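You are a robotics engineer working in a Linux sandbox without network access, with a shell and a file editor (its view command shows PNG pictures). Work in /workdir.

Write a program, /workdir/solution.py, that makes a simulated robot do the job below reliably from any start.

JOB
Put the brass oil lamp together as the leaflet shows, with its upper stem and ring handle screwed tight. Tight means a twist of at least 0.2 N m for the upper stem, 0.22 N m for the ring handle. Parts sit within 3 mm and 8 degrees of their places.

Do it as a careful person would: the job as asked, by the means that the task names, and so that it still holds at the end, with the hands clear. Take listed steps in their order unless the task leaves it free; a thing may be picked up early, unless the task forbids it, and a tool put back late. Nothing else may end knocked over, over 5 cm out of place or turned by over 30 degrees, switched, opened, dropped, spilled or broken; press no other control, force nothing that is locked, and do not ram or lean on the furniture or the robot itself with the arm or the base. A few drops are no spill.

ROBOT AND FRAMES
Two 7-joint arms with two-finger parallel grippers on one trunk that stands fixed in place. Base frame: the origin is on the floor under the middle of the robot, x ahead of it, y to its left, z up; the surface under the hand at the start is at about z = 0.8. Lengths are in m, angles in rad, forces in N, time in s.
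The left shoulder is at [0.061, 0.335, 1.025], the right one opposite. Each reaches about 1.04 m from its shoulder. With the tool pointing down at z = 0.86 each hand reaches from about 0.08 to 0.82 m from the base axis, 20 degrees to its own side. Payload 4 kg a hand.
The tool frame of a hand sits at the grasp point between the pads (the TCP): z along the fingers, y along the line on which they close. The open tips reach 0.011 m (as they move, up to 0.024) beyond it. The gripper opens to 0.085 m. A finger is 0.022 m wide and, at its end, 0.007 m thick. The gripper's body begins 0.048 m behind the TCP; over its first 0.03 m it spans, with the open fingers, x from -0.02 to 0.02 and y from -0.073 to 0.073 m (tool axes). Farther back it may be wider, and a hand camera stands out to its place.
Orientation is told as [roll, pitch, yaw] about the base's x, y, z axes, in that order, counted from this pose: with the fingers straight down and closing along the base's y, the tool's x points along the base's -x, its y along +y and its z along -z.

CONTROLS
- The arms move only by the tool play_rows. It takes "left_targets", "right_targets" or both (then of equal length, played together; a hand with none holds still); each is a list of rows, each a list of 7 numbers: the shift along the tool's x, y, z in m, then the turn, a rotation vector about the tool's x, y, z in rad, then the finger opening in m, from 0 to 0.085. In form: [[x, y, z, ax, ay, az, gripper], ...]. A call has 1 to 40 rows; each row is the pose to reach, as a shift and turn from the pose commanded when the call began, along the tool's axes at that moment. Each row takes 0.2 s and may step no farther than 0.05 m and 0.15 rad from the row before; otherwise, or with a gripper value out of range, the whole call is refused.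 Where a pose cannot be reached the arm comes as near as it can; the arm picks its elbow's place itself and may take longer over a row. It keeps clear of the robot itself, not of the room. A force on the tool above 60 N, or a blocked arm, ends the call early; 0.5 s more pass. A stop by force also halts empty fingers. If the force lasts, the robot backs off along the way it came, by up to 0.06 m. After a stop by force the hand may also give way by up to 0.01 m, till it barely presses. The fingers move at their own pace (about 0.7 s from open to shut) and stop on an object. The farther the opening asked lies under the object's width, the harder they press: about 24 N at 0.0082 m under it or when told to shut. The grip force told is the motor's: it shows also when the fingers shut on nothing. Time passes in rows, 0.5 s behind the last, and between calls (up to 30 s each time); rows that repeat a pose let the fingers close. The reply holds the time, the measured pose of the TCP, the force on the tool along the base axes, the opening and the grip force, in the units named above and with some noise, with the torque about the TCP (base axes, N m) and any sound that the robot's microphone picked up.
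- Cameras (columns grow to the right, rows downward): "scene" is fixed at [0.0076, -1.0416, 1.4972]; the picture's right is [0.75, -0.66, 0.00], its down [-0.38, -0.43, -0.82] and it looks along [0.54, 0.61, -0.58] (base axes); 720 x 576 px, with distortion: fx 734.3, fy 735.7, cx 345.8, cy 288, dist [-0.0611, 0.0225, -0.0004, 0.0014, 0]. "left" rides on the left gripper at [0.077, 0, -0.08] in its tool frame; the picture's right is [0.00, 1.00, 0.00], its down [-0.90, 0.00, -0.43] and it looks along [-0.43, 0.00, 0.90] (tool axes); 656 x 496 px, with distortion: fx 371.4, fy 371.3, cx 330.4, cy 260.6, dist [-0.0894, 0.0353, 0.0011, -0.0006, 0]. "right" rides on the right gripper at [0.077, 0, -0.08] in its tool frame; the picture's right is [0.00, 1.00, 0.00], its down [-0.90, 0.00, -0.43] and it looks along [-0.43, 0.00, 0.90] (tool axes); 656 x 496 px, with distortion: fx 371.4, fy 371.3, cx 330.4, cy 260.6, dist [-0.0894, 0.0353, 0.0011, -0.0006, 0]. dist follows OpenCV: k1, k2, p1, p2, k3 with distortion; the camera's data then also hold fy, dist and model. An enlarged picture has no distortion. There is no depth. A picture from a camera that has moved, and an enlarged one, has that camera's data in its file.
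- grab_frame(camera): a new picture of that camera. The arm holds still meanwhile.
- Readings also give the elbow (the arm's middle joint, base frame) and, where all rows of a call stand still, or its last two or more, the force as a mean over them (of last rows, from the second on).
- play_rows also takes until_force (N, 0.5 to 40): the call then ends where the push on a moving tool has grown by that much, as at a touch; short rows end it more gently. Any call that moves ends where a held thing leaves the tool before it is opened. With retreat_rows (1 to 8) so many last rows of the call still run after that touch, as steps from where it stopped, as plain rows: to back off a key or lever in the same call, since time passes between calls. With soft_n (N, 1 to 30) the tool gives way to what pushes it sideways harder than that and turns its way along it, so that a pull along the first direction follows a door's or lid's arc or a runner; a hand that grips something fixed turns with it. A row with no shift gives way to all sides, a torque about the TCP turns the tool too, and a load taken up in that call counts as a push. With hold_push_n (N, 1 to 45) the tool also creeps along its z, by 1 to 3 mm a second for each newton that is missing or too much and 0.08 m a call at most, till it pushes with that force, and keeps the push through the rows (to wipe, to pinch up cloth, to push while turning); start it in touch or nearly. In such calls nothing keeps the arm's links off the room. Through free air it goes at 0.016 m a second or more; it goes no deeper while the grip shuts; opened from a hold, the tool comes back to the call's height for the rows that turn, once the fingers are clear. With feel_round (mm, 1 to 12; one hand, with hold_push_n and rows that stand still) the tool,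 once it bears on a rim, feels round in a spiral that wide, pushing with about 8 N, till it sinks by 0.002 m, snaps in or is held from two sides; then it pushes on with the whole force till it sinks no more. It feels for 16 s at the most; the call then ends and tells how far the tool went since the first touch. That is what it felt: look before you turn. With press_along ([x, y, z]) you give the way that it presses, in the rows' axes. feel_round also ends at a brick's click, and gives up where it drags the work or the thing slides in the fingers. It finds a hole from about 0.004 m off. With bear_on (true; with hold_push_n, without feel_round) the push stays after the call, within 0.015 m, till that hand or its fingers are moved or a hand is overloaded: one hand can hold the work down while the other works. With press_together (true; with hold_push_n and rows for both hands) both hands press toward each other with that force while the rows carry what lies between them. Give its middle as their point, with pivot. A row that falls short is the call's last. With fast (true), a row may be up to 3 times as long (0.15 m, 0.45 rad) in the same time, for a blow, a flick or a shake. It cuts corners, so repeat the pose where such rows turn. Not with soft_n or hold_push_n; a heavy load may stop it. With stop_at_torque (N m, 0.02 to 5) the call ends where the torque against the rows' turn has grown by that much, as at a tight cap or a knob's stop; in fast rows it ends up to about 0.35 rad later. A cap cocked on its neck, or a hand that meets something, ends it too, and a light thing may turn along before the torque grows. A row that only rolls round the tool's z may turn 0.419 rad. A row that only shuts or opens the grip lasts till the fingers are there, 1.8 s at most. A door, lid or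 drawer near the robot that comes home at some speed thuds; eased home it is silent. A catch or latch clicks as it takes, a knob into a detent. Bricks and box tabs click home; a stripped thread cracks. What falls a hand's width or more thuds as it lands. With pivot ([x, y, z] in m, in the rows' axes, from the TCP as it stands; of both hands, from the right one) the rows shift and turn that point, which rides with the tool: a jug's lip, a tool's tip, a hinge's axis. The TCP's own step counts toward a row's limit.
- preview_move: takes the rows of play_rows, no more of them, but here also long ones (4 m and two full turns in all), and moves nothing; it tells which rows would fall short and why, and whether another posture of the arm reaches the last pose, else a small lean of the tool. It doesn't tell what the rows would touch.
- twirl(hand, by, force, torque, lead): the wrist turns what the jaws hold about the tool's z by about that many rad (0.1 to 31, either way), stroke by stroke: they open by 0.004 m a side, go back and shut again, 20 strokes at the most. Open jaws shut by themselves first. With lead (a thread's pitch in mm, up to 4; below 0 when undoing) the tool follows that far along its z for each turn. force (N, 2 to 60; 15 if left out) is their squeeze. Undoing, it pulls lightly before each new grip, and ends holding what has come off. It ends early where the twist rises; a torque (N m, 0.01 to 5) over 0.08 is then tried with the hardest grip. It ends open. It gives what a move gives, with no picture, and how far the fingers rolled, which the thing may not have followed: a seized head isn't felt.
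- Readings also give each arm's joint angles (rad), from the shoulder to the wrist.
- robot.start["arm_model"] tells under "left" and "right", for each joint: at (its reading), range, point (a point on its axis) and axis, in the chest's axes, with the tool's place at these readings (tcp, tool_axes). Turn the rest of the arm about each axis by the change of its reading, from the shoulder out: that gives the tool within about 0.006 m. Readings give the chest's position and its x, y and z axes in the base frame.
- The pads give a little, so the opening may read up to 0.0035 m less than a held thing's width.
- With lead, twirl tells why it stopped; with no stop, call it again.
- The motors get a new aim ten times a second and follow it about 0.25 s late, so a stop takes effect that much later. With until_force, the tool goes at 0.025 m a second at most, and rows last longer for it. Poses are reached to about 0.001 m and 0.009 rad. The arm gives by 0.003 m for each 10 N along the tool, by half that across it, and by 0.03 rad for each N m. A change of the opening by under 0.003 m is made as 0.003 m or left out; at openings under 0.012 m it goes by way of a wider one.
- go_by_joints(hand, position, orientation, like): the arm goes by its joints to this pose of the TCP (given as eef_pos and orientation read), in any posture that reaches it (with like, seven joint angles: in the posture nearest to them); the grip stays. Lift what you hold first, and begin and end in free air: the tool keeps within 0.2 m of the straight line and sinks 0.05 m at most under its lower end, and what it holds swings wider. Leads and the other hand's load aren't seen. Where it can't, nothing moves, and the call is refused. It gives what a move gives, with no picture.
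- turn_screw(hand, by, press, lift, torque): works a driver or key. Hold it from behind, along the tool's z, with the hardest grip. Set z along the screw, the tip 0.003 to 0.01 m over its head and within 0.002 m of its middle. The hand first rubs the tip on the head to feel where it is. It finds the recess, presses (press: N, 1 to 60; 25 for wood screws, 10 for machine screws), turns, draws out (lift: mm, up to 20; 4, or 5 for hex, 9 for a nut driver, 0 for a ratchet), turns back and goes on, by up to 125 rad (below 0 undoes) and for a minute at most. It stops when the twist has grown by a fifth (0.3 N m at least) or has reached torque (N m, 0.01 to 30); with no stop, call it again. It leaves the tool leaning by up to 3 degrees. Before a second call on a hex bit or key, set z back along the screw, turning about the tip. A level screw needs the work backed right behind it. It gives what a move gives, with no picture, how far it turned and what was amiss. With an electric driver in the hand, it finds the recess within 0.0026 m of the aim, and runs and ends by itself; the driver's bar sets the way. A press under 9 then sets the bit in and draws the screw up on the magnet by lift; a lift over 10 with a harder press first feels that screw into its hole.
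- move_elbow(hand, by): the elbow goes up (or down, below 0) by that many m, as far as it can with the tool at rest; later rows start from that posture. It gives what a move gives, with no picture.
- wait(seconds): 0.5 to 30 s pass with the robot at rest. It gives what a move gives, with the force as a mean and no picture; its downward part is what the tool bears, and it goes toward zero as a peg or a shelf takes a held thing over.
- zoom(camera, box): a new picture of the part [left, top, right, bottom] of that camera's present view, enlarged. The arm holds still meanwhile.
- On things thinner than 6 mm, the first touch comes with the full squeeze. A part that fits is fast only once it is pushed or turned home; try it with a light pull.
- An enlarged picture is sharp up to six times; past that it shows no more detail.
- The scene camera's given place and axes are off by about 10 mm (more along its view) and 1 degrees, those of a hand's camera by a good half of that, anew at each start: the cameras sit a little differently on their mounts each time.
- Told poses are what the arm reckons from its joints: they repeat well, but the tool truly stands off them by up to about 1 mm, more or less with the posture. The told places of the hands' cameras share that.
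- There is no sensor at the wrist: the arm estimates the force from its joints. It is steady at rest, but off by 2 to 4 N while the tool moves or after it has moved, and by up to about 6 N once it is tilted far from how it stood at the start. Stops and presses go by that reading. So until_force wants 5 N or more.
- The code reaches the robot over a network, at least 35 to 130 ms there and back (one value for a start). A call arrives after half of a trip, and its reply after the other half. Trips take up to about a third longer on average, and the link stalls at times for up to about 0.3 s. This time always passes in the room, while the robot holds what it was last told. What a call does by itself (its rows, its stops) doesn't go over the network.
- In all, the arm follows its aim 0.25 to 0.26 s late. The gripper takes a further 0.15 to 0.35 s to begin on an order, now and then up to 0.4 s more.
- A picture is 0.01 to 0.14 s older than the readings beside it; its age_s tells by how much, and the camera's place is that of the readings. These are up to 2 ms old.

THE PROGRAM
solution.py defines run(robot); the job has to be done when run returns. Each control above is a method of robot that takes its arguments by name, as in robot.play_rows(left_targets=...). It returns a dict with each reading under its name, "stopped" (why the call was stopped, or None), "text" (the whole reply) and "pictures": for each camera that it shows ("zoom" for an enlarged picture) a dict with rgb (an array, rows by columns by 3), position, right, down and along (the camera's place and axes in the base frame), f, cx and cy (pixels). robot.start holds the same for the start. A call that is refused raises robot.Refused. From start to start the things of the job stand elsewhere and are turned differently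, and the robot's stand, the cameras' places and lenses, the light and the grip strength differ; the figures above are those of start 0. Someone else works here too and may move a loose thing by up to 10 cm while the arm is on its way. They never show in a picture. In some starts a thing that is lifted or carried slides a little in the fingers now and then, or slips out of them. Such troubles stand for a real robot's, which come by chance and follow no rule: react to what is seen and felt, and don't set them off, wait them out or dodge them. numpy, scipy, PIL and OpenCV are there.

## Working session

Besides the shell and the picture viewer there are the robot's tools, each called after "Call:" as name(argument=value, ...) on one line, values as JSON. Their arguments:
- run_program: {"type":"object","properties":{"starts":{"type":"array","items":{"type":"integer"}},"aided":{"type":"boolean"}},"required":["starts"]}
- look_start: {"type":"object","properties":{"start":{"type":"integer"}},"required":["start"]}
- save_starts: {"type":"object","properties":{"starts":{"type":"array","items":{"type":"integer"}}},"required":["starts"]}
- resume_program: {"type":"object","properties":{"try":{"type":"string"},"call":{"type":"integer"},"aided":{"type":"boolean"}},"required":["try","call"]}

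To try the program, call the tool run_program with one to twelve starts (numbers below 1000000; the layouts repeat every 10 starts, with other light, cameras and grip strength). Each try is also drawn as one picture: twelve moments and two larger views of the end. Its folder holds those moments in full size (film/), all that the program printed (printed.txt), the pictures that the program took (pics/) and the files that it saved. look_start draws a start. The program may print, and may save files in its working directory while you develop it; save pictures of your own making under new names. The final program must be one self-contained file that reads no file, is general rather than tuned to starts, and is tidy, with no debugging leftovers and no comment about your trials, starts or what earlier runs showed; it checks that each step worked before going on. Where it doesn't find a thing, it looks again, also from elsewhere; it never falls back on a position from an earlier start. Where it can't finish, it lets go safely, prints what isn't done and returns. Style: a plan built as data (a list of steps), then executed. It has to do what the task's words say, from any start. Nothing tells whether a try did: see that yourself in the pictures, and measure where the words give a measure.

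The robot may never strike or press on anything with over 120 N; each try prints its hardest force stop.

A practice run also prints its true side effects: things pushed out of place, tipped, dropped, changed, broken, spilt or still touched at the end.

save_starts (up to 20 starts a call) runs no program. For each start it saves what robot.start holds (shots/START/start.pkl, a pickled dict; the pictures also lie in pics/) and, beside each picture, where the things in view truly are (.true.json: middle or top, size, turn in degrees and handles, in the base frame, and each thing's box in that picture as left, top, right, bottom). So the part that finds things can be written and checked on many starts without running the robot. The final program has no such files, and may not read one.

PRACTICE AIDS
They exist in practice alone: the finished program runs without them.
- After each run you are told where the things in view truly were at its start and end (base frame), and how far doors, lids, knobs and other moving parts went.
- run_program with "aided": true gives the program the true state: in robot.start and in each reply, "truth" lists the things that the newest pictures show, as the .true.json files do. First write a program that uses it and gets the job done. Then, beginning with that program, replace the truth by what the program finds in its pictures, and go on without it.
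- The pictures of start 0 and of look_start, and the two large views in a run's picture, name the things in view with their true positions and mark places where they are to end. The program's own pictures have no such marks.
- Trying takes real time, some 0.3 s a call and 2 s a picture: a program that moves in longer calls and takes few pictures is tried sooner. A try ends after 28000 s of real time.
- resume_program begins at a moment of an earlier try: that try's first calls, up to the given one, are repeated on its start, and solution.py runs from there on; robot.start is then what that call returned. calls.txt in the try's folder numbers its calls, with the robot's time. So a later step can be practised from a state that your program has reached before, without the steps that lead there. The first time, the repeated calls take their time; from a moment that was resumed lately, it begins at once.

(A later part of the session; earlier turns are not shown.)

```bash
cd /workdir && ls && wc -l src/* && cat build.sh
```

```text
__pycache__
build.sh
dev.py
lg.py
lg.sh
mont.py
pics
raw.sh
runs
shots
solution.py
src
start0
tmp
truths.py
xb.sh
    92 src/a_math.py
    78 src/b_shapes.py
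   172 src/c_parts.py
    62 src/d_view.py
   152 src/e_fit.py
    97 src/f_chain.py
   145 src/g_arm.py
   206 src/h_bench.py
   209 src/i_survey.py
   232 src/j_find.py
   235 src/k_grasp.py
    75 src/l_moves.py
   145 src/m_look.py
   317 src/n_handle.py
    57 src/o_place.py
   201 src/p_steps.py
    66 src/q_run.py
    90 src/x_dev.py
  2631 total
#!/bin/bash
# usage: build.sh            the final program
#        build.sh dev        the same with logging
#        build.sh exp.py     with logging and another run()
#        build.sh RUN CALL   with logging, going on from the saved state of that call
cd /workdir
if [ -z "$1" ]; then cat src/[a-w]_*.py | grep -v '# dev$' > solution.py
elif [ "$1" = dev ]; then cat src/[a-w]_*.py src/x_dev.py > solution.py
elif [ -n "$2" ]; then f=$(ls /workdir/runs/$1/state_$(printf %04d $2)_*.pkl | tail -1); cat src/[a-w]_*.py src/x_dev.py > solution.py
  printf 'def run(robot):\n    robot = Recorder(robot)\n    bench, arms = restore("%s", robot)\n    %s\n    carry_out(bench, arms)\n' $f "${3:-pass}" >> solution.py
else cat src/[a-w]_*.py src/x_dev.py "$@" > solution.py; fi
python3 -m py_compile solution.py && wc -l solution.py
```

```bash
cd /workdir && cat src/n_handle.py src/o_place.py
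```

```text
# ---------------------------------------------------------------- measuring parts in the hand and on the lamp

SWELL = 0.3 * MM
IN_HAND = (1.5 * MM, 0.4 * MM, 1.5 * MM, 0.015, 0.1, 0.015)
SEATED = (1.5 * MM, 1.5 * MM, 1.5 * MM, 0.04, 0.04, 0.05)
SLIDES = np.array([pose(rot(EY * turn), (x, 0, z)) for x, z, turn in itertools.product((-7 * MM, 0, 7 * MM), (0, 8 * MM), (-0.25, 0, 0.25))])


def standing(thing, shift=2.5 * MM, rise=1 * MM):
    """A guess at a thing that can only have shifted and turned on its spot."""
    return Guess(*thing.body, (shift, shift, rise, 1e-4, 1e-4, 0.1 if thing.kind.turns else 1e-4), swell=SWELL)


def twists(thing):
    """Poses to which a standing thing may have been turned."""
    turns = np.arange(0.15, np.pi / thing.kind.turns, 0.15) if thing.kind.turns else ()
    return [thing.T @ spin(side * turn) for turn in turns for side in (1, -1)]


def fit_again(guess, starts, views, others, drifts):
    """The guess, or one fitted from another of these starts that the pictures bear out clearly better."""
    best = guess
    for T in starts if guess.support < 0.5 else ():
        other = replace(guess, T=T)
        fit([other], views, others, (5, 3, 1.5, 0.8), drifts)
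        best = other if other.support > max(best.support, guess.support + 0.08) and other.shown.sum() > 0.5 * guess.shown.sum() else best
    return best


def departure(before, thing, after):
    """How far a thing's surface has gone from one pose to another, at the most."""
    points = thing.kind.shape.cloud(6 * MM)
    if not thing.kind.turns:
        after = after @ spin(-heading(inv(before) @ after))
    return np.linalg.norm(apply(after, points) - apply(before, points), axis=1).max()


def sight(bench, arm, host, mouth):
    """Measures with both cameras how the held thing sits in the fingers and where its host stands.

    Gives the larger change, or None if the pictures don't show the thing.
    """
    thing = arm.load
    views = [zoom_on(eye, np.r_[thing.corners, mouth + 0.012 * np.r_[np.eye(3), -np.eye(3)]], 4 * MM) for eye in (arm, arm.other)]
    [keep(v, "sight", kind=thing.kind.name, T=thing.T, tool=arm.T, host=host.kind.name, H=host.T, others=[(t.kind.name, t.T) for t in bench.things if t not in (thing, host)]) for v in views]  # dev
    others, drifts = [*bench.bodies([thing, host]), *fingers_in(views[0])], (0.0, 1.5 * MM)
    held, lamp = Guess(*thing.body, IN_HAND, arm.T, SWELL), standing(host, 1 * MM, 0.7 * MM)
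    fit([held, lamp], views, others, (4, 2.5, 1.5, 0.8, 0.5), drifts)
    if min(held.support, lamp.support) < 0.5:
        note("poor sight", held.borne / held.shown, lamp.borne / lamp.shown)  # dev
        held = fit_again(held, arm.T @ SLIDES @ arm.hold, views, [*others, host.body], drifts)
        lamp = fit_again(lamp, twists(host), views, [*others, (held.shape, held.T)], drifts)
        fit([held, lamp], views, others, (2.5, 1.5, 0.8, 0.5), drifts)
    D = inv(arm.T) @ held.T @ inv(thing.T) @ arm.T  # dev
    note("sight", thing.kind.name, held.borne / held.shown, D[:3, 3] / MM, rotvec(D[:3, :3]) / DEG, "lamp", lamp.borne / lamp.shown, (lamp.shown / MM).round(), (lamp.T - host.T)[:3, 3] / MM, heading(lamp.T @ inv(host.T)) / DEG)  # dev
    if lamp.shown.sum() > 30 * MM and lamp.support < 0.3:
        check_seats(bench, {eye.hand: eye for eye in (arm, arm.other)}, [host])
        raise Trouble(f"the {host.kind.name} is not where it was")
    if not held.clear:
        return None
    stands = lamp.T if lamp.clear else host.T
    change = max(departure(thing.T, thing, held.T), departure(host.T, host, stands))
    arm.hold, thing.T = inv(arm.T) @ held.T, held.T
    bench.slide_lamp((stands - host.T)[:3, 3])
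    bench.move(host, stands)
    return change


def astray(bench, arms, things, views):
    """Measures the lamp in these views; gives the things that they don't show in their seats, with how much they show of each."""
    hosts, hands = [thing.host for thing in things], [arm.body for arm in arms.values()]
    shown = [thing for thing in dict.fromkeys([*bench.done.values(), *things]) if thing in things or (thing and thing in hosts)]
    bearers = [thing for thing in shown if thing in hosts or thing.kind in (FOOT, FONT, BAR)]

    def fitted():
        guesses = {thing: standing(thing, 0.4 * MM) if thing in bearers else Guess(*thing.body, SEATED, swell=SWELL) for thing in shown}
        slid = fit(list(guesses.values()), views, bench.bodies(shown) + hands, (4, 2.5, 1.5, 0.8), 1.5 * MM, 2.5 * MM)
        note("slid", slid / MM)  # dev
        bench.slide_lamp(slid * any(guesses[thing].clear for thing in bearers))
        return guesses

    guesses = fitted()
    for thing in bearers:
        guess = fit_again(guesses[thing], twists(thing), views, bench.bodies([thing]) + hands, 1.5 * MM)
        if guess.clear and departure(thing.T, thing, guess.T) > 3 * MM:
            note("shoved", thing.kind.name, (guess.T - thing.T)[:3, 3] / MM, heading(guess.T @ inv(thing.T)) / DEG)  # dev
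            bench.move(thing, guess.T)
            guesses = fitted()
    [keep(v, "check", others=[(t.kind.name, t.T) for t in bench.things], fitted=[(t.kind.name, g.T) for t, g in guesses.items()]) for v in views]  # dev
    doubtful = {}
    for thing, guess in guesses.items():
        off = apply(guess.T, thing.kind.shape.middle) - thing.middle
        note("check", thing.kind.name, guess.borne / guess.shown, (guess.shown / MM).round(), off / MM, rotvec(guess.T[:3, :3] @ thing.T[:3, :3].T) / DEG)  # dev
        if guess.clear and thing in bearers:
            bench.move(thing, guess.T)
        if thing in things and not (guess.clear and (thing in bearers or np.linalg.norm(off[:2]) < 4 * MM) and abs(off[2]) < 2.8 * MM):
            doubtful[thing] = guess.shown.max()
    return doubtful


def check_seats(bench, arms, needed):
    """Checks that these parts sit on the lamp, and so do the loosely held ones in sight; looks closer where in doubt."""
    things = [thing for thing in bench.things if thing in needed or (thing.host and thing.kind in (WICK, BAR, SHADE))]
    views = [zoom_on(arm, np.concatenate([thing.corners for thing in things]), 15 * MM) for arm in arms.values()]
    sites = {thing: Site(thing.middle, thing.kind.shape.radius + 0.025, [thing.kind])
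             for thing, shown in astray(bench, arms, things, views).items() if thing in needed or shown > 45 * MM}
    examine(bench, arms, list(sites.values()))
    for thing, site in sites.items():
        thing.lost = not site.views or bool(astray(bench, arms, [thing], site.views))
    lost = [thing.kind.name for thing in sites if thing.lost]
    if lost:
        raise Trouble(f"not in its seat: {', '.join(lost)}")


# ---------------------------------------------------------------- taking and putting down

def creep(arm, goal, pace, force):
    """Goes straight to a pose by so much a row; tells whether a touch stopped it."""
    return arm.line(goal, pace, until_force=force)


def withdraw(arm):
    """Draws a hand straight out of a tight place: upward with its load, or else open and the way it came."""
    stance, arm.stance = arm.stance, None
    if stance and arm.load:
        arm.line(shifted(arm.T, (stance.above - arm.T)[2, 3] * UP), 0.008)
    elif stance:
        arm.fingers(stance.opening)
        arm.line(shifted(arm.T, (stance.back - stance.tool)[:3, 3]), 0.012)


def reach_round(bench, arm, thing, stance, eyes, rise):
    """Brings the open fingers round a thing, after a last look at it."""
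    make_way(bench, arm.other)
    arm.fingers(stance.opening)
    travel(bench, arm, stance.q_back)
    arm.line(stance.back)
    guess, views = standing(thing, rise=rise), [zoom_on(eye, thing.corners) for eye in eyes]
    [keep(v, "close", kind=thing.kind.name, T=thing.T) for v in views]  # dev
    guess.slack = (*guess.slack[:5], 0.1 if thing.kind.turns or thing.T[2, 2] < 0.99 else 1e-4)
    fit([guess], views, bench.bodies([thing]) + fingers_in(views[0]), (4, 2.5, 1.5, 0.8), (0.0, 1.5 * MM)[:len(views)])
    change, moved = guess.T @ inv(thing.T), departure(thing.T, thing, guess.T)
    note("pick", thing.kind.name, arm.hand, guess.borne / guess.shown, (guess.shown / MM).round(), (apply(change, thing.middle) - thing.middle) / MM, heading(change) / DEG)  # dev
    if guess.clear:
        thing.T = guess.T
    elif thing.host:
        check_seats(bench, {eye.hand: eye for eye in eyes}, [thing])
    else:
        thing.lost = True
    if not guess.clear or moved > 6 * MM:
        raise Trouble(f"the {thing.kind.name} is not where it was")
    arm.line(change @ stance.back)
    arm.stance = stance
    if creep(arm, change @ stance.tool, 5 * MM, 12):
        thing.lost = not thing.host
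        raise Trouble(f"the fingers met something on the way to the {thing.kind.name}")


def pick(bench, transfer):
    arm, thing, stance = transfer.arm, transfer.thing, transfer.pick
    bench.tried.append((thing.kind, arm.hand, transfer.hold))
    reach_round(bench, arm, thing, stance, [arm], 0.2 * MM)
    arm.fingers(0)
    note("gripped", arm.gap / MM, transfer.width / MM, arm.read("finger_force"))  # dev
    if abs(arm.gap - transfer.width) > 4.5 * MM:
        thing.lost = True
        raise Trouble(f"the fingers missed the {thing.kind.name}")
    arm.load, arm.hold = thing, inv(stance.tool) @ stance.part
    arm.origin = arm.T @ arm.hold
    withdraw(arm)


def let_go(arm):
    arm.load = None
    withdraw(arm)


def carry(bench, arm, stance):
    make_way(bench, arm.other)
    travel(bench, arm, stance.q_above)
    arm.line(stance.above)


def set_down(bench, arm, stance):
    """Carries the held thing to a place on the table, lowers it till it rests there and lets go."""
    carry(bench, arm, stance)
    arm.stance = stance
    creep(arm, shifted(stance.part @ inv(arm.hold), -1 * MM * UP), 2 * MM, 7)
    arm.load.T = stance.part
    let_go(arm)


def stance_with_load(bench, arm, goal):
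    """The best way to put down at a goal what an arm holds, as it holds it; or None."""
    return Stances(bench, arm, arm.load, goal, inv(arm.hold)[None], [arm.gap]).best(0)


# ---------------------------------------------------------------- sliding a part into its seat

def poor_sight(tools):
    """A cost for tool poses whose camera looks upward, or along the line on which the other hand's camera looks."""
    along = tools[..., :3, :3] @ unit(-CAMERA[:3, 3])
    return ramp(np.abs(along[..., 1]), 0.65, 0.9) + 0.6 * ramp(along[..., 2], -0.1, 0.3)


def showing_pose(bench, arm, mouth):
    """The nearest free pose beside the present one at which the held thing does not hide mouth from the hand's camera."""
    own = np.r_[apply(arm.hold, arm.load.kind.shape.cloud(3 * MM)), finger_shape(round(arm.gap / MM)).cloud(3 * MM)]
    ways = spin(np.arange(12) * np.pi / 6)[:, :3, 0]
    space = Space(bench, arm)
    for T in shifted(arm.T, np.concatenate([[np.zeros(3)], *(ways * r for r in np.arange(0.01, 0.09, 0.006))])):
        local = apply(inv(T), mouth) - CAMERA[:3, 3]
        if angle_between(own - CAMERA[:3, 3], local).min() * np.linalg.norm(local) > 11 * MM:
            path = arm.chain.follow(arm.q, between(arm.T, T, 0.015))
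            if path is not None and space.room(path).min() > 5 * MM:
                return T
    return arm.T


def feel_for_mouth(arm):
    """Has a part that bears on the rim of its seat feel round for the way in; tells whether it sank."""
    height = arm.T[2, 3]
    arm.play(np.zeros((2, 6)), hold_push_n=5, feel_round=3, press_along=(-arm.T[2, :3]).tolist())
    note("felt", (arm.T[2, 3] - height) / MM)  # dev
    return arm.T[2, 3] < height - 2 * MM


def slide_in(arm, stance, tool, depth, short):
    """Lowers the held part by depth towards the tool pose at which it is seated, stopping short of it; tells whether it went in."""
    arm.line(shifted(tool, (depth + 10 * MM) * UP), 0.01)
    arm.stance = stance
    arm.line(shifted(tool, (depth + 4 * MM) * UP), 2 * MM)
    note("over", (arm.T - tool)[:3, 3] / MM - (0, 0, depth / MM + 4))  # dev
    touched = creep(arm, shifted(tool, max(depth - 8 * MM, short) * UP), 1 * MM, 6)
    note("entry", touched, (arm.T - tool)[:3, 3] / MM - (0, 0, depth / MM))  # dev
    if touched and arm.load.kind is SHADE:
        keep(arm.other.zoom(arm.load.T[:3, 3], 0.03), "watch")  # dev
        touched = not feel_for_mouth(arm)
        tool = shifted(tool, (arm.T - tool)[:3, 3] * (1, 1, 0))
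    if not touched and (arm.T - tool)[2, 3] > short + 1 * MM:
        touched = creep(arm, shifted(tool, short * UP), 3 * MM if depth > 20 * MM else 1 * MM, 10)
        note("slide", touched, (arm.T - tool)[:3, 3] / MM)  # dev
    keep(arm.other.zoom(arm.load.middle, 0.04), "watch")  # dev
    return not touched or (arm.T - tool)[2, 3] < min(short + 4 * MM, depth - 4 * MM)


# ---------------------------------------------------------------- screwing

LEAD = 1.6 * MM


@dataclass
class Thread:
    """How a part is screwed. Lengths are in mm, twists in N m.

    width: what the pads hold; span: what the open fingers turn round; height: the TCP's over the part's underside.
    bedding: how many slow strokes follow the tightening, so that a later screw cannot turn this one on.
    """
    width: float
    span: float
    height: float
    least_twist: float
    most_twist: float
    bedding: int = 0


class Winder:
    """A hand that stands over a threaded part with its open fingers round it."""

    def __init__(self, arm, thread):
        self.arm, self.thread, self.axis = arm, thread, arm.T[:3, 3]
        self.light_grip = (thread.width - 3) * MM

    def stroke(self, grip, by, pace, limit):
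        """Grips, rolls clockwise and opens again; gives the twist that the fingers held and whether it stopped them."""
        arm = self.arm
        if arm.roll_left < min(by + 0.4, np.pi - 0.3):
            arm.roll(-np.pi, 0.4)
            arm.line(pose(arm.T[:3, :3], self.axis))
        arm.fingers(grip)
        if abs(arm.gap - self.thread.width * MM) > 4.5 * MM:
            raise Trouble("the fingers have lost the part that they turn")
        start = arm.T
        stopped = arm.roll(min(by, arm.roll_left - 0.4), pace, LEAD, stop_at_torque=limit)
        if by > 3 and not stopped:
            self.axis = (start + arm.T)[:3, 3] / 2
        moment = arm.read("moment")[2]
        gap, force = arm.gap, arm.read("finger_force")  # dev
        arm.fingers(arm.stance.opening)
        twist = moment - arm.read("moment")[2]
        note("wring", by, stopped, "twist", twist, self.axis / MM, arm.roll_left, gap / MM, force)  # dev
        spy(arm)  # dev
        return twist, stopped

    def tighten(self):
        """Gives short firm turns till the twist is well over what is needed; tells whether it got so."""
        best, needed = 0.0, self.thread.least_twist
        for _ in range(10):
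            twist, stopped = self.stroke(0.0, 0.07, 0.005, self.thread.most_twist)
            best = max(best, twist)
            if stopped or best > 1.5 * needed:
                return True
            if best < 0.08:
                break
        return best > 1.15 * needed

    def wind_home(self):
        """Turns the part by gentle half turns till it seats, then tightens it; tells whether it got tight."""
        for count in range(20):
            twist, stopped = self.stroke(self.light_grip, np.pi, 0.08, self.thread.least_twist + 0.03)
            if (stopped or twist > 0.13 or count > 7) and self.tighten():
                for _ in range(self.thread.bedding):
                    self.stroke(0.0, 0.5, 0.0125, self.thread.most_twist)
                return True
        return False


# ---------------------------------------------------------------- room on the table

RING_TOP, FOOT_ROOM = 0.285, 0.075
YAWS = spin(np.arange(24) * np.pi / 12)


def lamp_spot(bench, arms):
    """A place for the foot on the bare table, near enough for a hand to come straight down on the lamp's top."""
    y, back = (g.ravel() for g in np.meshgrid(np.arange(-0.16, 0.161, 0.005), np.arange(0.075, 0.26, 0.005)))
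    spots = np.c_[np.polyval(bench.edge, y) + back, y, np.full(len(y), bench.table)]
    cost = np.min([arm.chain.postures(tool_pose(spots + RING_TOP * UP, 0, 0))[1].min(1) for arm in arms.values()], 0)
    cost += 0.6 * ramp(back, 0.11, 0.075) + 2 * np.abs(y - bench.part(FOOT).T[1, 3])
    cost[bench.ground(spots, FOOT.shape.high[0] + 5 * MM) > bench.table] = np.inf
    if len(bench.clutter):
        cost += 5 * ramp(cKDTree(bench.clutter[:, :2]).query(spots[:, :2])[0], 0.2, 0.08) ** 2
    for thing in bench.things:
        if thing.kind is not FOOT:
            away = reach_of(thing, spots)
            cost += 0.6 * (away < FOOT_ROOM) + 0.15 * ramp(away, FOOT_ROOM + 0.03, FOOT_ROOM)
    if np.isinf(cost.min()):
        raise Trouble("the table has no free place for the foot within reach")
    return spots[cost.argmin()]


def reach_of(thing, spots):
    """How near a thing comes to each of these spots, seen from above."""
    return cKDTree(apply(thing.T, thing.kind.shape.cloud(3 * MM))[:, :2]).query(spots[..., :2])[0]


def free_spots(bench, thing, count=4):
    """Level places with room round them where a thing can be put for a while, each with its cost."""
    radius, grid = thing.kind.shape.radius, field_points(0.015).reshape(-1, 2)
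    spots = np.c_[grid, bench.ground(np.c_[grid, grid[:, 0]], radius + 3 * MM)]
    points = np.concatenate([bench.clutter] + [apply(T, shape.cloud(6 * MM)) for shape, T in bench.bodies([thing])[len(bench.mats):]])
    room = np.minimum(cKDTree(points[:, :2]).query(grid)[0], np.linalg.norm(grid - bench.spot[:2], axis=1) - FOOT_ROOM - 0.01) - radius
    inside = spots[:, 0] - np.polyval(bench.edge, spots[:, 1]) - radius
    cost = 2 * ramp(room, 0.07, 0.005) ** 2 + ramp(inside, 0.08, 0.02) + 3 * np.abs(spots[:, 0] - 0.58) + np.linalg.norm(spots - thing.middle, axis=1)
    level = spots[:, 2] == bench.ground(spots, -min(radius + 3 * MM, 0.04))
    cost[(room < 0.005) | (inside < 0.02) | (np.abs(spots[:, 1]) > 0.42) | (spots[:, 0] > 0.8) | ~level] = np.inf
    for _ in range(count):
        if np.isfinite(cost.min()):
            spot = spots[cost.argmin()]
            yield spot, cost.min()
            cost[np.linalg.norm(spots - spot, axis=1) < 0.08] = np.inf


def table_goals(bench, thing):
    """Free places on the table for a thing, with the poses in which it can rest there; the more upright the better."""
    kind = thing.kind
    for spot, cost in free_spots(bench, thing):
        lying = [grounded(bench, kind, R @ turn[:3, :3], spot) for R in resting(kind)[kind is WICK:]
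                 for turn in look_alikes(kind, 1)[:None if kind.turns and abs(R[2, 2]) < 0.99 else 1]]
        poses = np.concatenate([pose(p=spot) @ YAWS @ pose(p=-spot) @ T for T in lying])
        poses = poses[bench.above_ground(poses, kind.shape.vertices) > -1 * MM]
        yield Goal(poses, 0.03, lambda tools, costs=cost + 3 * angle_between(poses[:, :3, 2], UP): costs)
```

```bash
cd /workdir && cat src/p_steps.py src/q_run.py src/x_dev.py
```

```text
# ---------------------------------------------------------------- the steps

BAR_LEAD = 4 * DEG  # tightening the ring handle draws the bar round by about this much


def best_transfer(bench, arms, thing, holds, goals, best=None):
    """The best way for either arm to take a thing to one of these goals, if it is better than the one given."""
    for arm in sorted(arms.values(), key=lambda arm: -SIDE[arm.hand] * thing.middle[1]):
        best = plan_transfer(bench, arm, thing, holds, goals, best.cost - 0.3 if best else np.inf) or best
    note("plan", thing.kind.name, len(holds.turns), len(goals), describe(best))  # dev
    return best


def put_away(bench, arm):
    """Puts down what an arm holds: where it came from or at a free place."""
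    for goal in itertools.chain([Goal(arm.origin[None], 0.035)], table_goals(bench, arm.load)):
        stance = stance_with_load(bench, arm, goal)
        if stance:
            return set_down(bench, arm, stance)
    raise Trouble(f"there is no place to put down the {arm.load.kind.name}")


def put_straight_down(bench, arm):
    """Lowers what an arm holds till it touches something, and lets go."""
    start = arm.T
    creep(arm, shifted(start, (bench.table - arm.load.corners[:, 2].min()) * UP), 3 * MM, 7)
    arm.load = None
    arm.fingers(arm.gap + 10 * MM)
    arm.line(shifted(arm.T, (start - arm.T)[:3, 3]))


def set_aside(bench, arms, thing):
    """Moves a thing to a free place, as upright as one grip can get it, and looks how it lies; tells whether there was a way."""
    goals = list(table_goals(bench, thing))
    transfer = best_transfer(bench, arms, thing, grasps(thing.kind), goals)
    if not transfer or transfer.place.part[2, 2] < 0.9:
        transfer = best_transfer(bench, arms, thing, pinches(thing), goals, transfer)
    if transfer:
        pick(bench, transfer)
        set_down(bench, transfer.arm, transfer.place)
        find_again(bench, arms, thing)
    return bool(transfer)


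def take(bench, arms, kind, goal):
    """Gets a part into a hand that can put it at a goal; gives that arm and its stance.

    Where no grip serves, the part is first laid down more handily, or its neighbours are moved away.
    """
    for arm in (arm for arm in arms.values() if arm.load):
        stance = arm.load.kind is kind and stance_with_load(bench, arm, goal)
        if stance:
            return arm, stance
        put_away(bench, arm)
    for _ in range(4):
        things = sorted((thing for thing in bench.loose if thing.kind is kind), key=lambda thing: -thing.middle[2])
        if not things:
            raise Trouble(f"the {kind.name} is not to be seen")
        for thing in things:
            transfer = best_transfer(bench, arms, thing, grasps(kind), [goal])
            if transfer:
                pick(bench, transfer)
                return transfer.arm, transfer.place
        away = {other: reach_of(other, things[0].middle) for other in bench.loose if other.kind not in (kind, FOOT, SHADE)}
        neighbours = sorted((other for other in away if away[other] < 0.09), key=away.get)
        if not any(set_aside(bench, arms, thing) for thing in things + neighbours):
            break
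    raise Trouble(f"there is no way to bring the {kind.name} to its place")


def stand(bench, arms, step):
    """Stands the foot where a hand can come straight down on the finished lamp."""
    foot = bench.part(FOOT)
    bench.spot = lamp_spot(bench, arms)
    note("spot", bench.spot / MM, foot.T[:3, 3] / MM, bench.edge)  # dev
    for arm in arms.values():
        choose_rest(bench, arm, bench.spot)
    for thing in bench.loose:
        if thing is not foot and reach_of(thing, bench.spot) < FOOT_ROOM and not set_aside(bench, arms, thing):
            raise Trouble(f"the {thing.kind.name} cannot be moved out of the foot's way")
    arm, stance = take(bench, arms, FOOT, Goal(shifted(YAWS, bench.spot), 0.035))
    set_down(bench, arm, stance)
    foot.T = pose(p=foot.T[:3, 3])
    check_seats(bench, arms, [foot])
    return foot


def seats(bench, step):
    """The poses in which a step's part may end."""
    host = bench.part(step.host)
    turns = look_alikes(SHADE) if step.kind is SHADE else YAWS
    if step.kind is BAR:
        turns = spin(heading(bench.part(FONT).T) + BAR_LEAD - heading(host.T)) @ look_alikes(FONT)
    return host.T @ shifted(turns, np.array(step.seat) * MM)


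def nearest_seat(bench, step, T):
    poses = seats(bench, step)
    return poses[np.argmax((poses[:, :3, :3] * T[:3, :3]).sum((1, 2)))]


def insert(bench, arm, stance, step):
    """Takes aim with the part that is held over its seat and slides it in; where it meets the rim, it aims a little aside."""
    thing, depth, misses = arm.load, step.depth * MM, 0
    for _ in range(8):
        mouth = nearest_seat(bench, step, stance.part)[:3, 3] + depth * UP
        arm.line(showing_pose(bench, arm, mouth))
        change = sight(bench, arm, bench.part(step.host), mouth)
        if change is None:
            break
        if departure(stance.part, thing, stance.tool @ arm.hold) > 5 * MM:
            raise Trouble(f"the {thing.kind.name} has slid in the fingers")
        if change < 2.5 * MM:
            aside = 0.8 * MM * np.sqrt(misses) * rot(2.4 * misses * UP) @ EX
            if slide_in(arm, stance, shifted(nearest_seat(bench, step, stance.part), aside) @ inv(arm.hold), depth, step.short * MM):
                return
            withdraw(arm)
            misses += 1
    put_away(bench, arm)
    raise Trouble(f"the {thing.kind.name} could not be brought into its seat")


def mount(bench, arms, step):
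    """Slides a part over its rod or into its socket and lets it settle."""
    arm, stance = take(bench, arms, step.kind, Goal(seats(bench, step), (step.depth + 14) * MM, poor_sight))
    thing = arm.load
    carry(bench, arm, stance)
    with contextlib.suppress(Slip):
        insert(bench, arm, stance, step)
    thing.T, thing.host, thing.lost = nearest_seat(bench, step, stance.part), bench.part(step.host), False
    let_go(arm)
    bench.done[step] = thing
    check_seats(bench, arms, [thing])
    return thing


def screw(bench, arms, step):
    """Screws a part that stands on its thread tight, with the hand coming straight down on it."""
    thing, thread = bench.part(step.kind), step.thread
    hold, goal = pose(TOOL_DOWN, thread.height * MM * UP), Goal(thing.T @ look_alikes(thing.kind), 0.0)
    options = [(Stances(bench, arm, thing, goal, hold[None], [thread.span * MM]).best(0), arm) for arm in arms.values()]
    stance, arm = min((option for option in options if option[0]), key=lambda option: option[0].cost, default=(None, None))
    if not stance:
        raise Trouble(f"no hand can come down on the {thing.kind.name}")
    note("screw", arm.hand, stance.cost, stance.q_back)  # dev
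    reach_round(bench, arm, thing, stance, [arm, arm.other], 2 * MM)
    start = arm.T
    tight = Winder(arm, thread).wind_home()
    turned = spin(heading(arm.T @ inv(start)) if thing.kind.turns else 0.0)
    thing.T = shifted(pose(thing.T[:3, :3]) @ turned, apply(thing.host.T, np.array(step.seat) * MM))
    withdraw(arm)
    if not tight:
        raise Trouble(f"the {thing.kind.name} does not get tight")
    check_seats(bench, arms, [thing])
    return thing


def finish(bench, arms, step):
    """Takes the hands away and checks the parts that nothing holds down."""
    for arm in arms.values():
        get_ready(bench, arm)
    check_seats(bench, arms, [thing for thing in bench.things if thing.kind in (WICK, BAR, RING, SHADE)])


@dataclass(eq=False)
class Step:
    """One thing to do. Lengths are in mm.

    seat: where the part ends in its host's frame; depth: how far it slides to get there; short: how high over it the fingers open.
    """
    action: callable
    kind: Kind = None
    host: Kind = None
    seat: tuple = None
    depth: float = 0.0
    short: float = 2.0
    thread: Thread = None

    def __str__(self):
        return self.action.__name__ + (f" the {self.kind.name}" if self.kind else "")


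PLAN = [
    Step(stand, FOOT),
    Step(mount, BALUSTER, FOOT, (0, 0, 28), 144),
    Step(mount, PAN, FOOT, (0, 0, 66), 106),
    Step(mount, BEAD, FOOT, (0, 0, 82), 90),
    Step(mount, FONT, FOOT, (0, 0, 100), 72),
    *[Step(mount, WICK, FONT, (x, y, 27.6), 12.4) for x, y in ((58, 0), (0, 58), (-58, 0), (0, -58))],
    Step(mount, LID, FOOT, (0, 0, 140), 32),
    Step(mount, STEM, FOOT, (0, 0, 165), 7, short=-1),
    Step(screw, STEM, seat=(0, 0, 160), thread=Thread(26, 26, 34, least_twist=0.2, most_twist=0.42, bedding=4)),
    Step(mount, BAR, STEM, (0, 0, 40), 36),
    Step(mount, COLLAR, STEM, (0, 0, 54.2), 21.8),
    Step(mount, RING, STEM, (0, 0, 71.5), 4.5, short=-2.5),
    Step(screw, RING, seat=(0, 0, 66.2), thread=Thread(6.4, 36, 50, least_twist=0.22, most_twist=0.36)),
    *[Step(mount, SHADE, BAR, (x, 0, 3.2), 12.8) for x in (58, -58)],
    Step(finish),
]


# ---------------------------------------------------------------- carrying out the plan

ATTEMPTS = 7


def get_bearings(bench, arms, step):
    """Frees the hands from tight places, and looks for the parts that have gone astray or that a step needs."""
    for arm in arms.values():
        withdraw(arm)
    lost = bench.drop_lost()
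    if lost or step.kind in bench.missing:
        search(bench, arms, lost)


def next_step(bench):
    return next((step for step in PLAN if step not in bench.done), None)


def carry_out(bench, arms):
    """Does the steps in their order; after a setback it goes back to the first one that is not done."""
    setbacks = dict.fromkeys(PLAN, 0)
    while step := next_step(bench):
        try:
            get_bearings(bench, arms, step)
            step = next_step(bench)
            bench.done[step] = step.action(bench, arms, step)
            bench.tried.clear()
            checkpoint("s%d" % PLAN.index(step), (bench, arms))  # dev
        except Trouble as trouble:
            print(f"Setback ({step}): {trouble}")
            note("SETBACK", step, trouble), checkpoint("trouble", (bench, arms))  # dev
            setbacks[step] += 1
            if setbacks[step] == ATTEMPTS:
                raise


def give_up(bench, arms):
    """Puts down what the hands hold and takes them away."""
    for arm in arms.values():
        with contextlib.suppress(Trouble):
            withdraw(arm)
        for unload in (put_away, put_straight_down):
            with contextlib.suppress(Trouble):
                if arm.load:
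                    unload(bench, arm)
        with contextlib.suppress(Trouble):
            if arm.rest is not None:
                make_way(bench, arm)


def run(robot):
    robot = Recorder(robot)  # dev
    bench, readings = Bench(), dict(robot.start)
    arms = {hand: Arm(robot, hand, readings) for hand in HANDS}
    arms["left"].other, arms["right"].other = arms["right"], arms["left"]
    readings.pop("pictures")  # dev
    try:
        survey(bench, arms)
        checkpoint("survey", (bench, arms))  # dev
        carry_out(bench, arms)
        print("The lamp is together.")
    except Trouble as trouble:
        give_up(bench, arms)
        print(f"Gave up: {trouble}. Not done: {'; '.join(str(step) for step in PLAN if step not in bench.done)}.")


# ================================================================ development only
import pickle, time, os, sys, glob
np.set_printoptions(precision=2, suppress=True, linewidth=200)
def keep(view, tag, **more):
    d = {k: v for k, v in view.__dict__.items() if k not in ("layers", "brass")}
    d["rgb"] = cv2.imencode(".png", view.rgb)[1]
    with open("views.pkl", "ab") as f:
        pickle.dump((tag, d, dict(more, call=Recorder.count)), f)
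    return view
def _fmt(w):
    if isinstance(w, (float, np.floating)): return "%.2f" % w
    if isinstance(w, (list, tuple)): return "(" + " ".join(map(_fmt, w)) + ")"
    return str(w)
def note(*words):
    with open("log.txt", "a") as f:
        print("#", Recorder.count, "cpu%.0f" % time.process_time(), *map(_fmt, words), file=f)
class Recorder:
    count = 0
    def __init__(self, robot):
        self.robot, self.Refused, self.start = robot, robot.Refused, robot.start
    def __getattr__(self, control):
        def call(**a):
            hand = a.get("hand") or a.get("camera") or ("left" if "left_targets" in a else "right")
            rows = a.get(hand + "_targets")
            opts = {k: (np.round(v, 3).tolist() if not isinstance(v, str) else v) for k, v in a.items() if "targets" not in k and k not in ("hand", "camera", "like", "orientation")}
            what = f"{control} {hand[0]} " + (f"n{len(rows)} {np.array(rows[-1]) * (1000, 1000, 1000, 57.3, 57.3, 57.3, 1000)} " if rows else "") + str(opts or "")
            try:
                r = getattr(self.robot, control)(**a)
            except self.robot.Refused as e:
                print("R", what, "REFUSED", e, file=open("log.txt", "a")); raise
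            Recorder.count += 1
            with open("log.txt", "a") as f:
                if hand + "_eef_pos" in r:
                    g = lambda n: np.array(r[f"{hand}_{n}"])
                    print(Recorder.count, "t%.0f" % r["time"], what, "->", g("eef_pos") * 1000, "F", g("force").round(1), "M", g("moment"), "gap %.1f/%.0f" % (g("finger_gap") * 1000, g("finger_force")), (r["stopped"] or "").replace("the force on the tool changed by as much as was asked", "TOUCH").replace("; the commanded pose now lies on the row's line, as far along as the tool got", ""), file=f)
                    known = ("time:", "left_", "right_", "chest", "truth", "left joints allow", "right joints allow", "stopped in row")
                    rest = [l for l in r["text"].split("\n") if l.strip() and not l.startswith(known)]
                    if rest: print("    TEXT", " | ".join(rest)[:600], file=f)
                else:
                    print(Recorder.count, what, file=f)
            return r
        return call
class _P(pickle.Pickler):
    def persistent_id(self, o):
        if isinstance(o, Kind): return ("kind", o.name)
        if isinstance(o, Recorder): return ("robot",)
        if isinstance(o, Step): return ("step", PLAN.index(o))
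        if isinstance(o, type) and o.__module__ == Kind.__module__: return ("class", o.__name__)
    def reducer_override(self, o):
        if type(o).__module__ == Kind.__module__ and not isinstance(o, type) and not callable(o):
            return (object.__new__, (type(o),), {k: v for k, v in o.__dict__.items() if k not in ("layers", "brass", "pictures")})
        return NotImplemented
def checkpoint(name, state):
    note("CHECKPOINT", name)
    with open(f"state_{Recorder.count:04d}_{name}.pkl", "wb") as f:
        _P(f).dump(state)
def restore(path, robot):
    class U(pickle.Unpickler):
        def persistent_load(self, p):
            return robot if p[0] == "robot" else PLAN[p[1]] if p[0] == "step" else globals()[p[1]] if p[0] == "class" else next(k for k in KINDS if k.name == p[1])
    Recorder.count = int(os.path.basename(path).split("_")[1])
    out = U(open(path, "rb")).load()
    out[0].__dict__.setdefault("tried", [])
    for a in out[1].values(): a.__dict__.setdefault("trail", []), a.__dict__.setdefault("shunned", [])
    return out
def describe(transfer):
    def one(st):
        z = st.tool[:3, 2]
        return 'tilt %.0f az %.0f camz %.2f open %.0f c %.2f' % (np.degrees(np.arccos(np.clip(-z[2], -1, 1))), np.degrees(np.arctan2(z[1], z[0])), st.tool[2, 0], st.opening * 1000, st.cost)
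    return transfer and '%s %.2f w%.0f | %s | %s' % (transfer.arm.hand, transfer.cost, transfer.width * 1000, one(transfer.pick), one(transfer.place))
def upgrade(bench, arms):
    """old pickles"""
    bench.done = {}
    for a in arms.values(): a.stance = a.origin = None
    for t in bench.things: t.host, t.lost = None, False
    for step in PLAN:
        c = [t for t in bench.things if t.kind is step.kind and getattr(t, "mounted", False)]
        if c and step.action is mount:
            t = min(c, key=lambda t: np.linalg.norm(t.T[:3, 3] - apply(bench.part(step.host).T, np.array(step.seat) * MM)))
            t.host = bench.part(step.host); bench.done[step] = t
            if t.kind is WICK: t.T = t.host.T @ pose(p=np.array(step.seat) * MM)
        elif c: bench.done[step] = c[0]
    return bench, arms
def spy(arm):
    """aided runs: the true turns of the lamp's parts"""
    if "truth" in arm.readings or getattr(spy, "on", False):
        arm.other.zoom(arm.T[:3, 3] - 0.05 * UP, 0.12)
        note("TRUE", *["%s %.0f z%.0f" % (t["name"].split()[-1], t["yaw"], t["centre"][2] * 1000) for t in arm.readings["truth"] if t["name"].split()[-1] in ("foot", "font", "stem", "bar", "handle", "lid")])
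```

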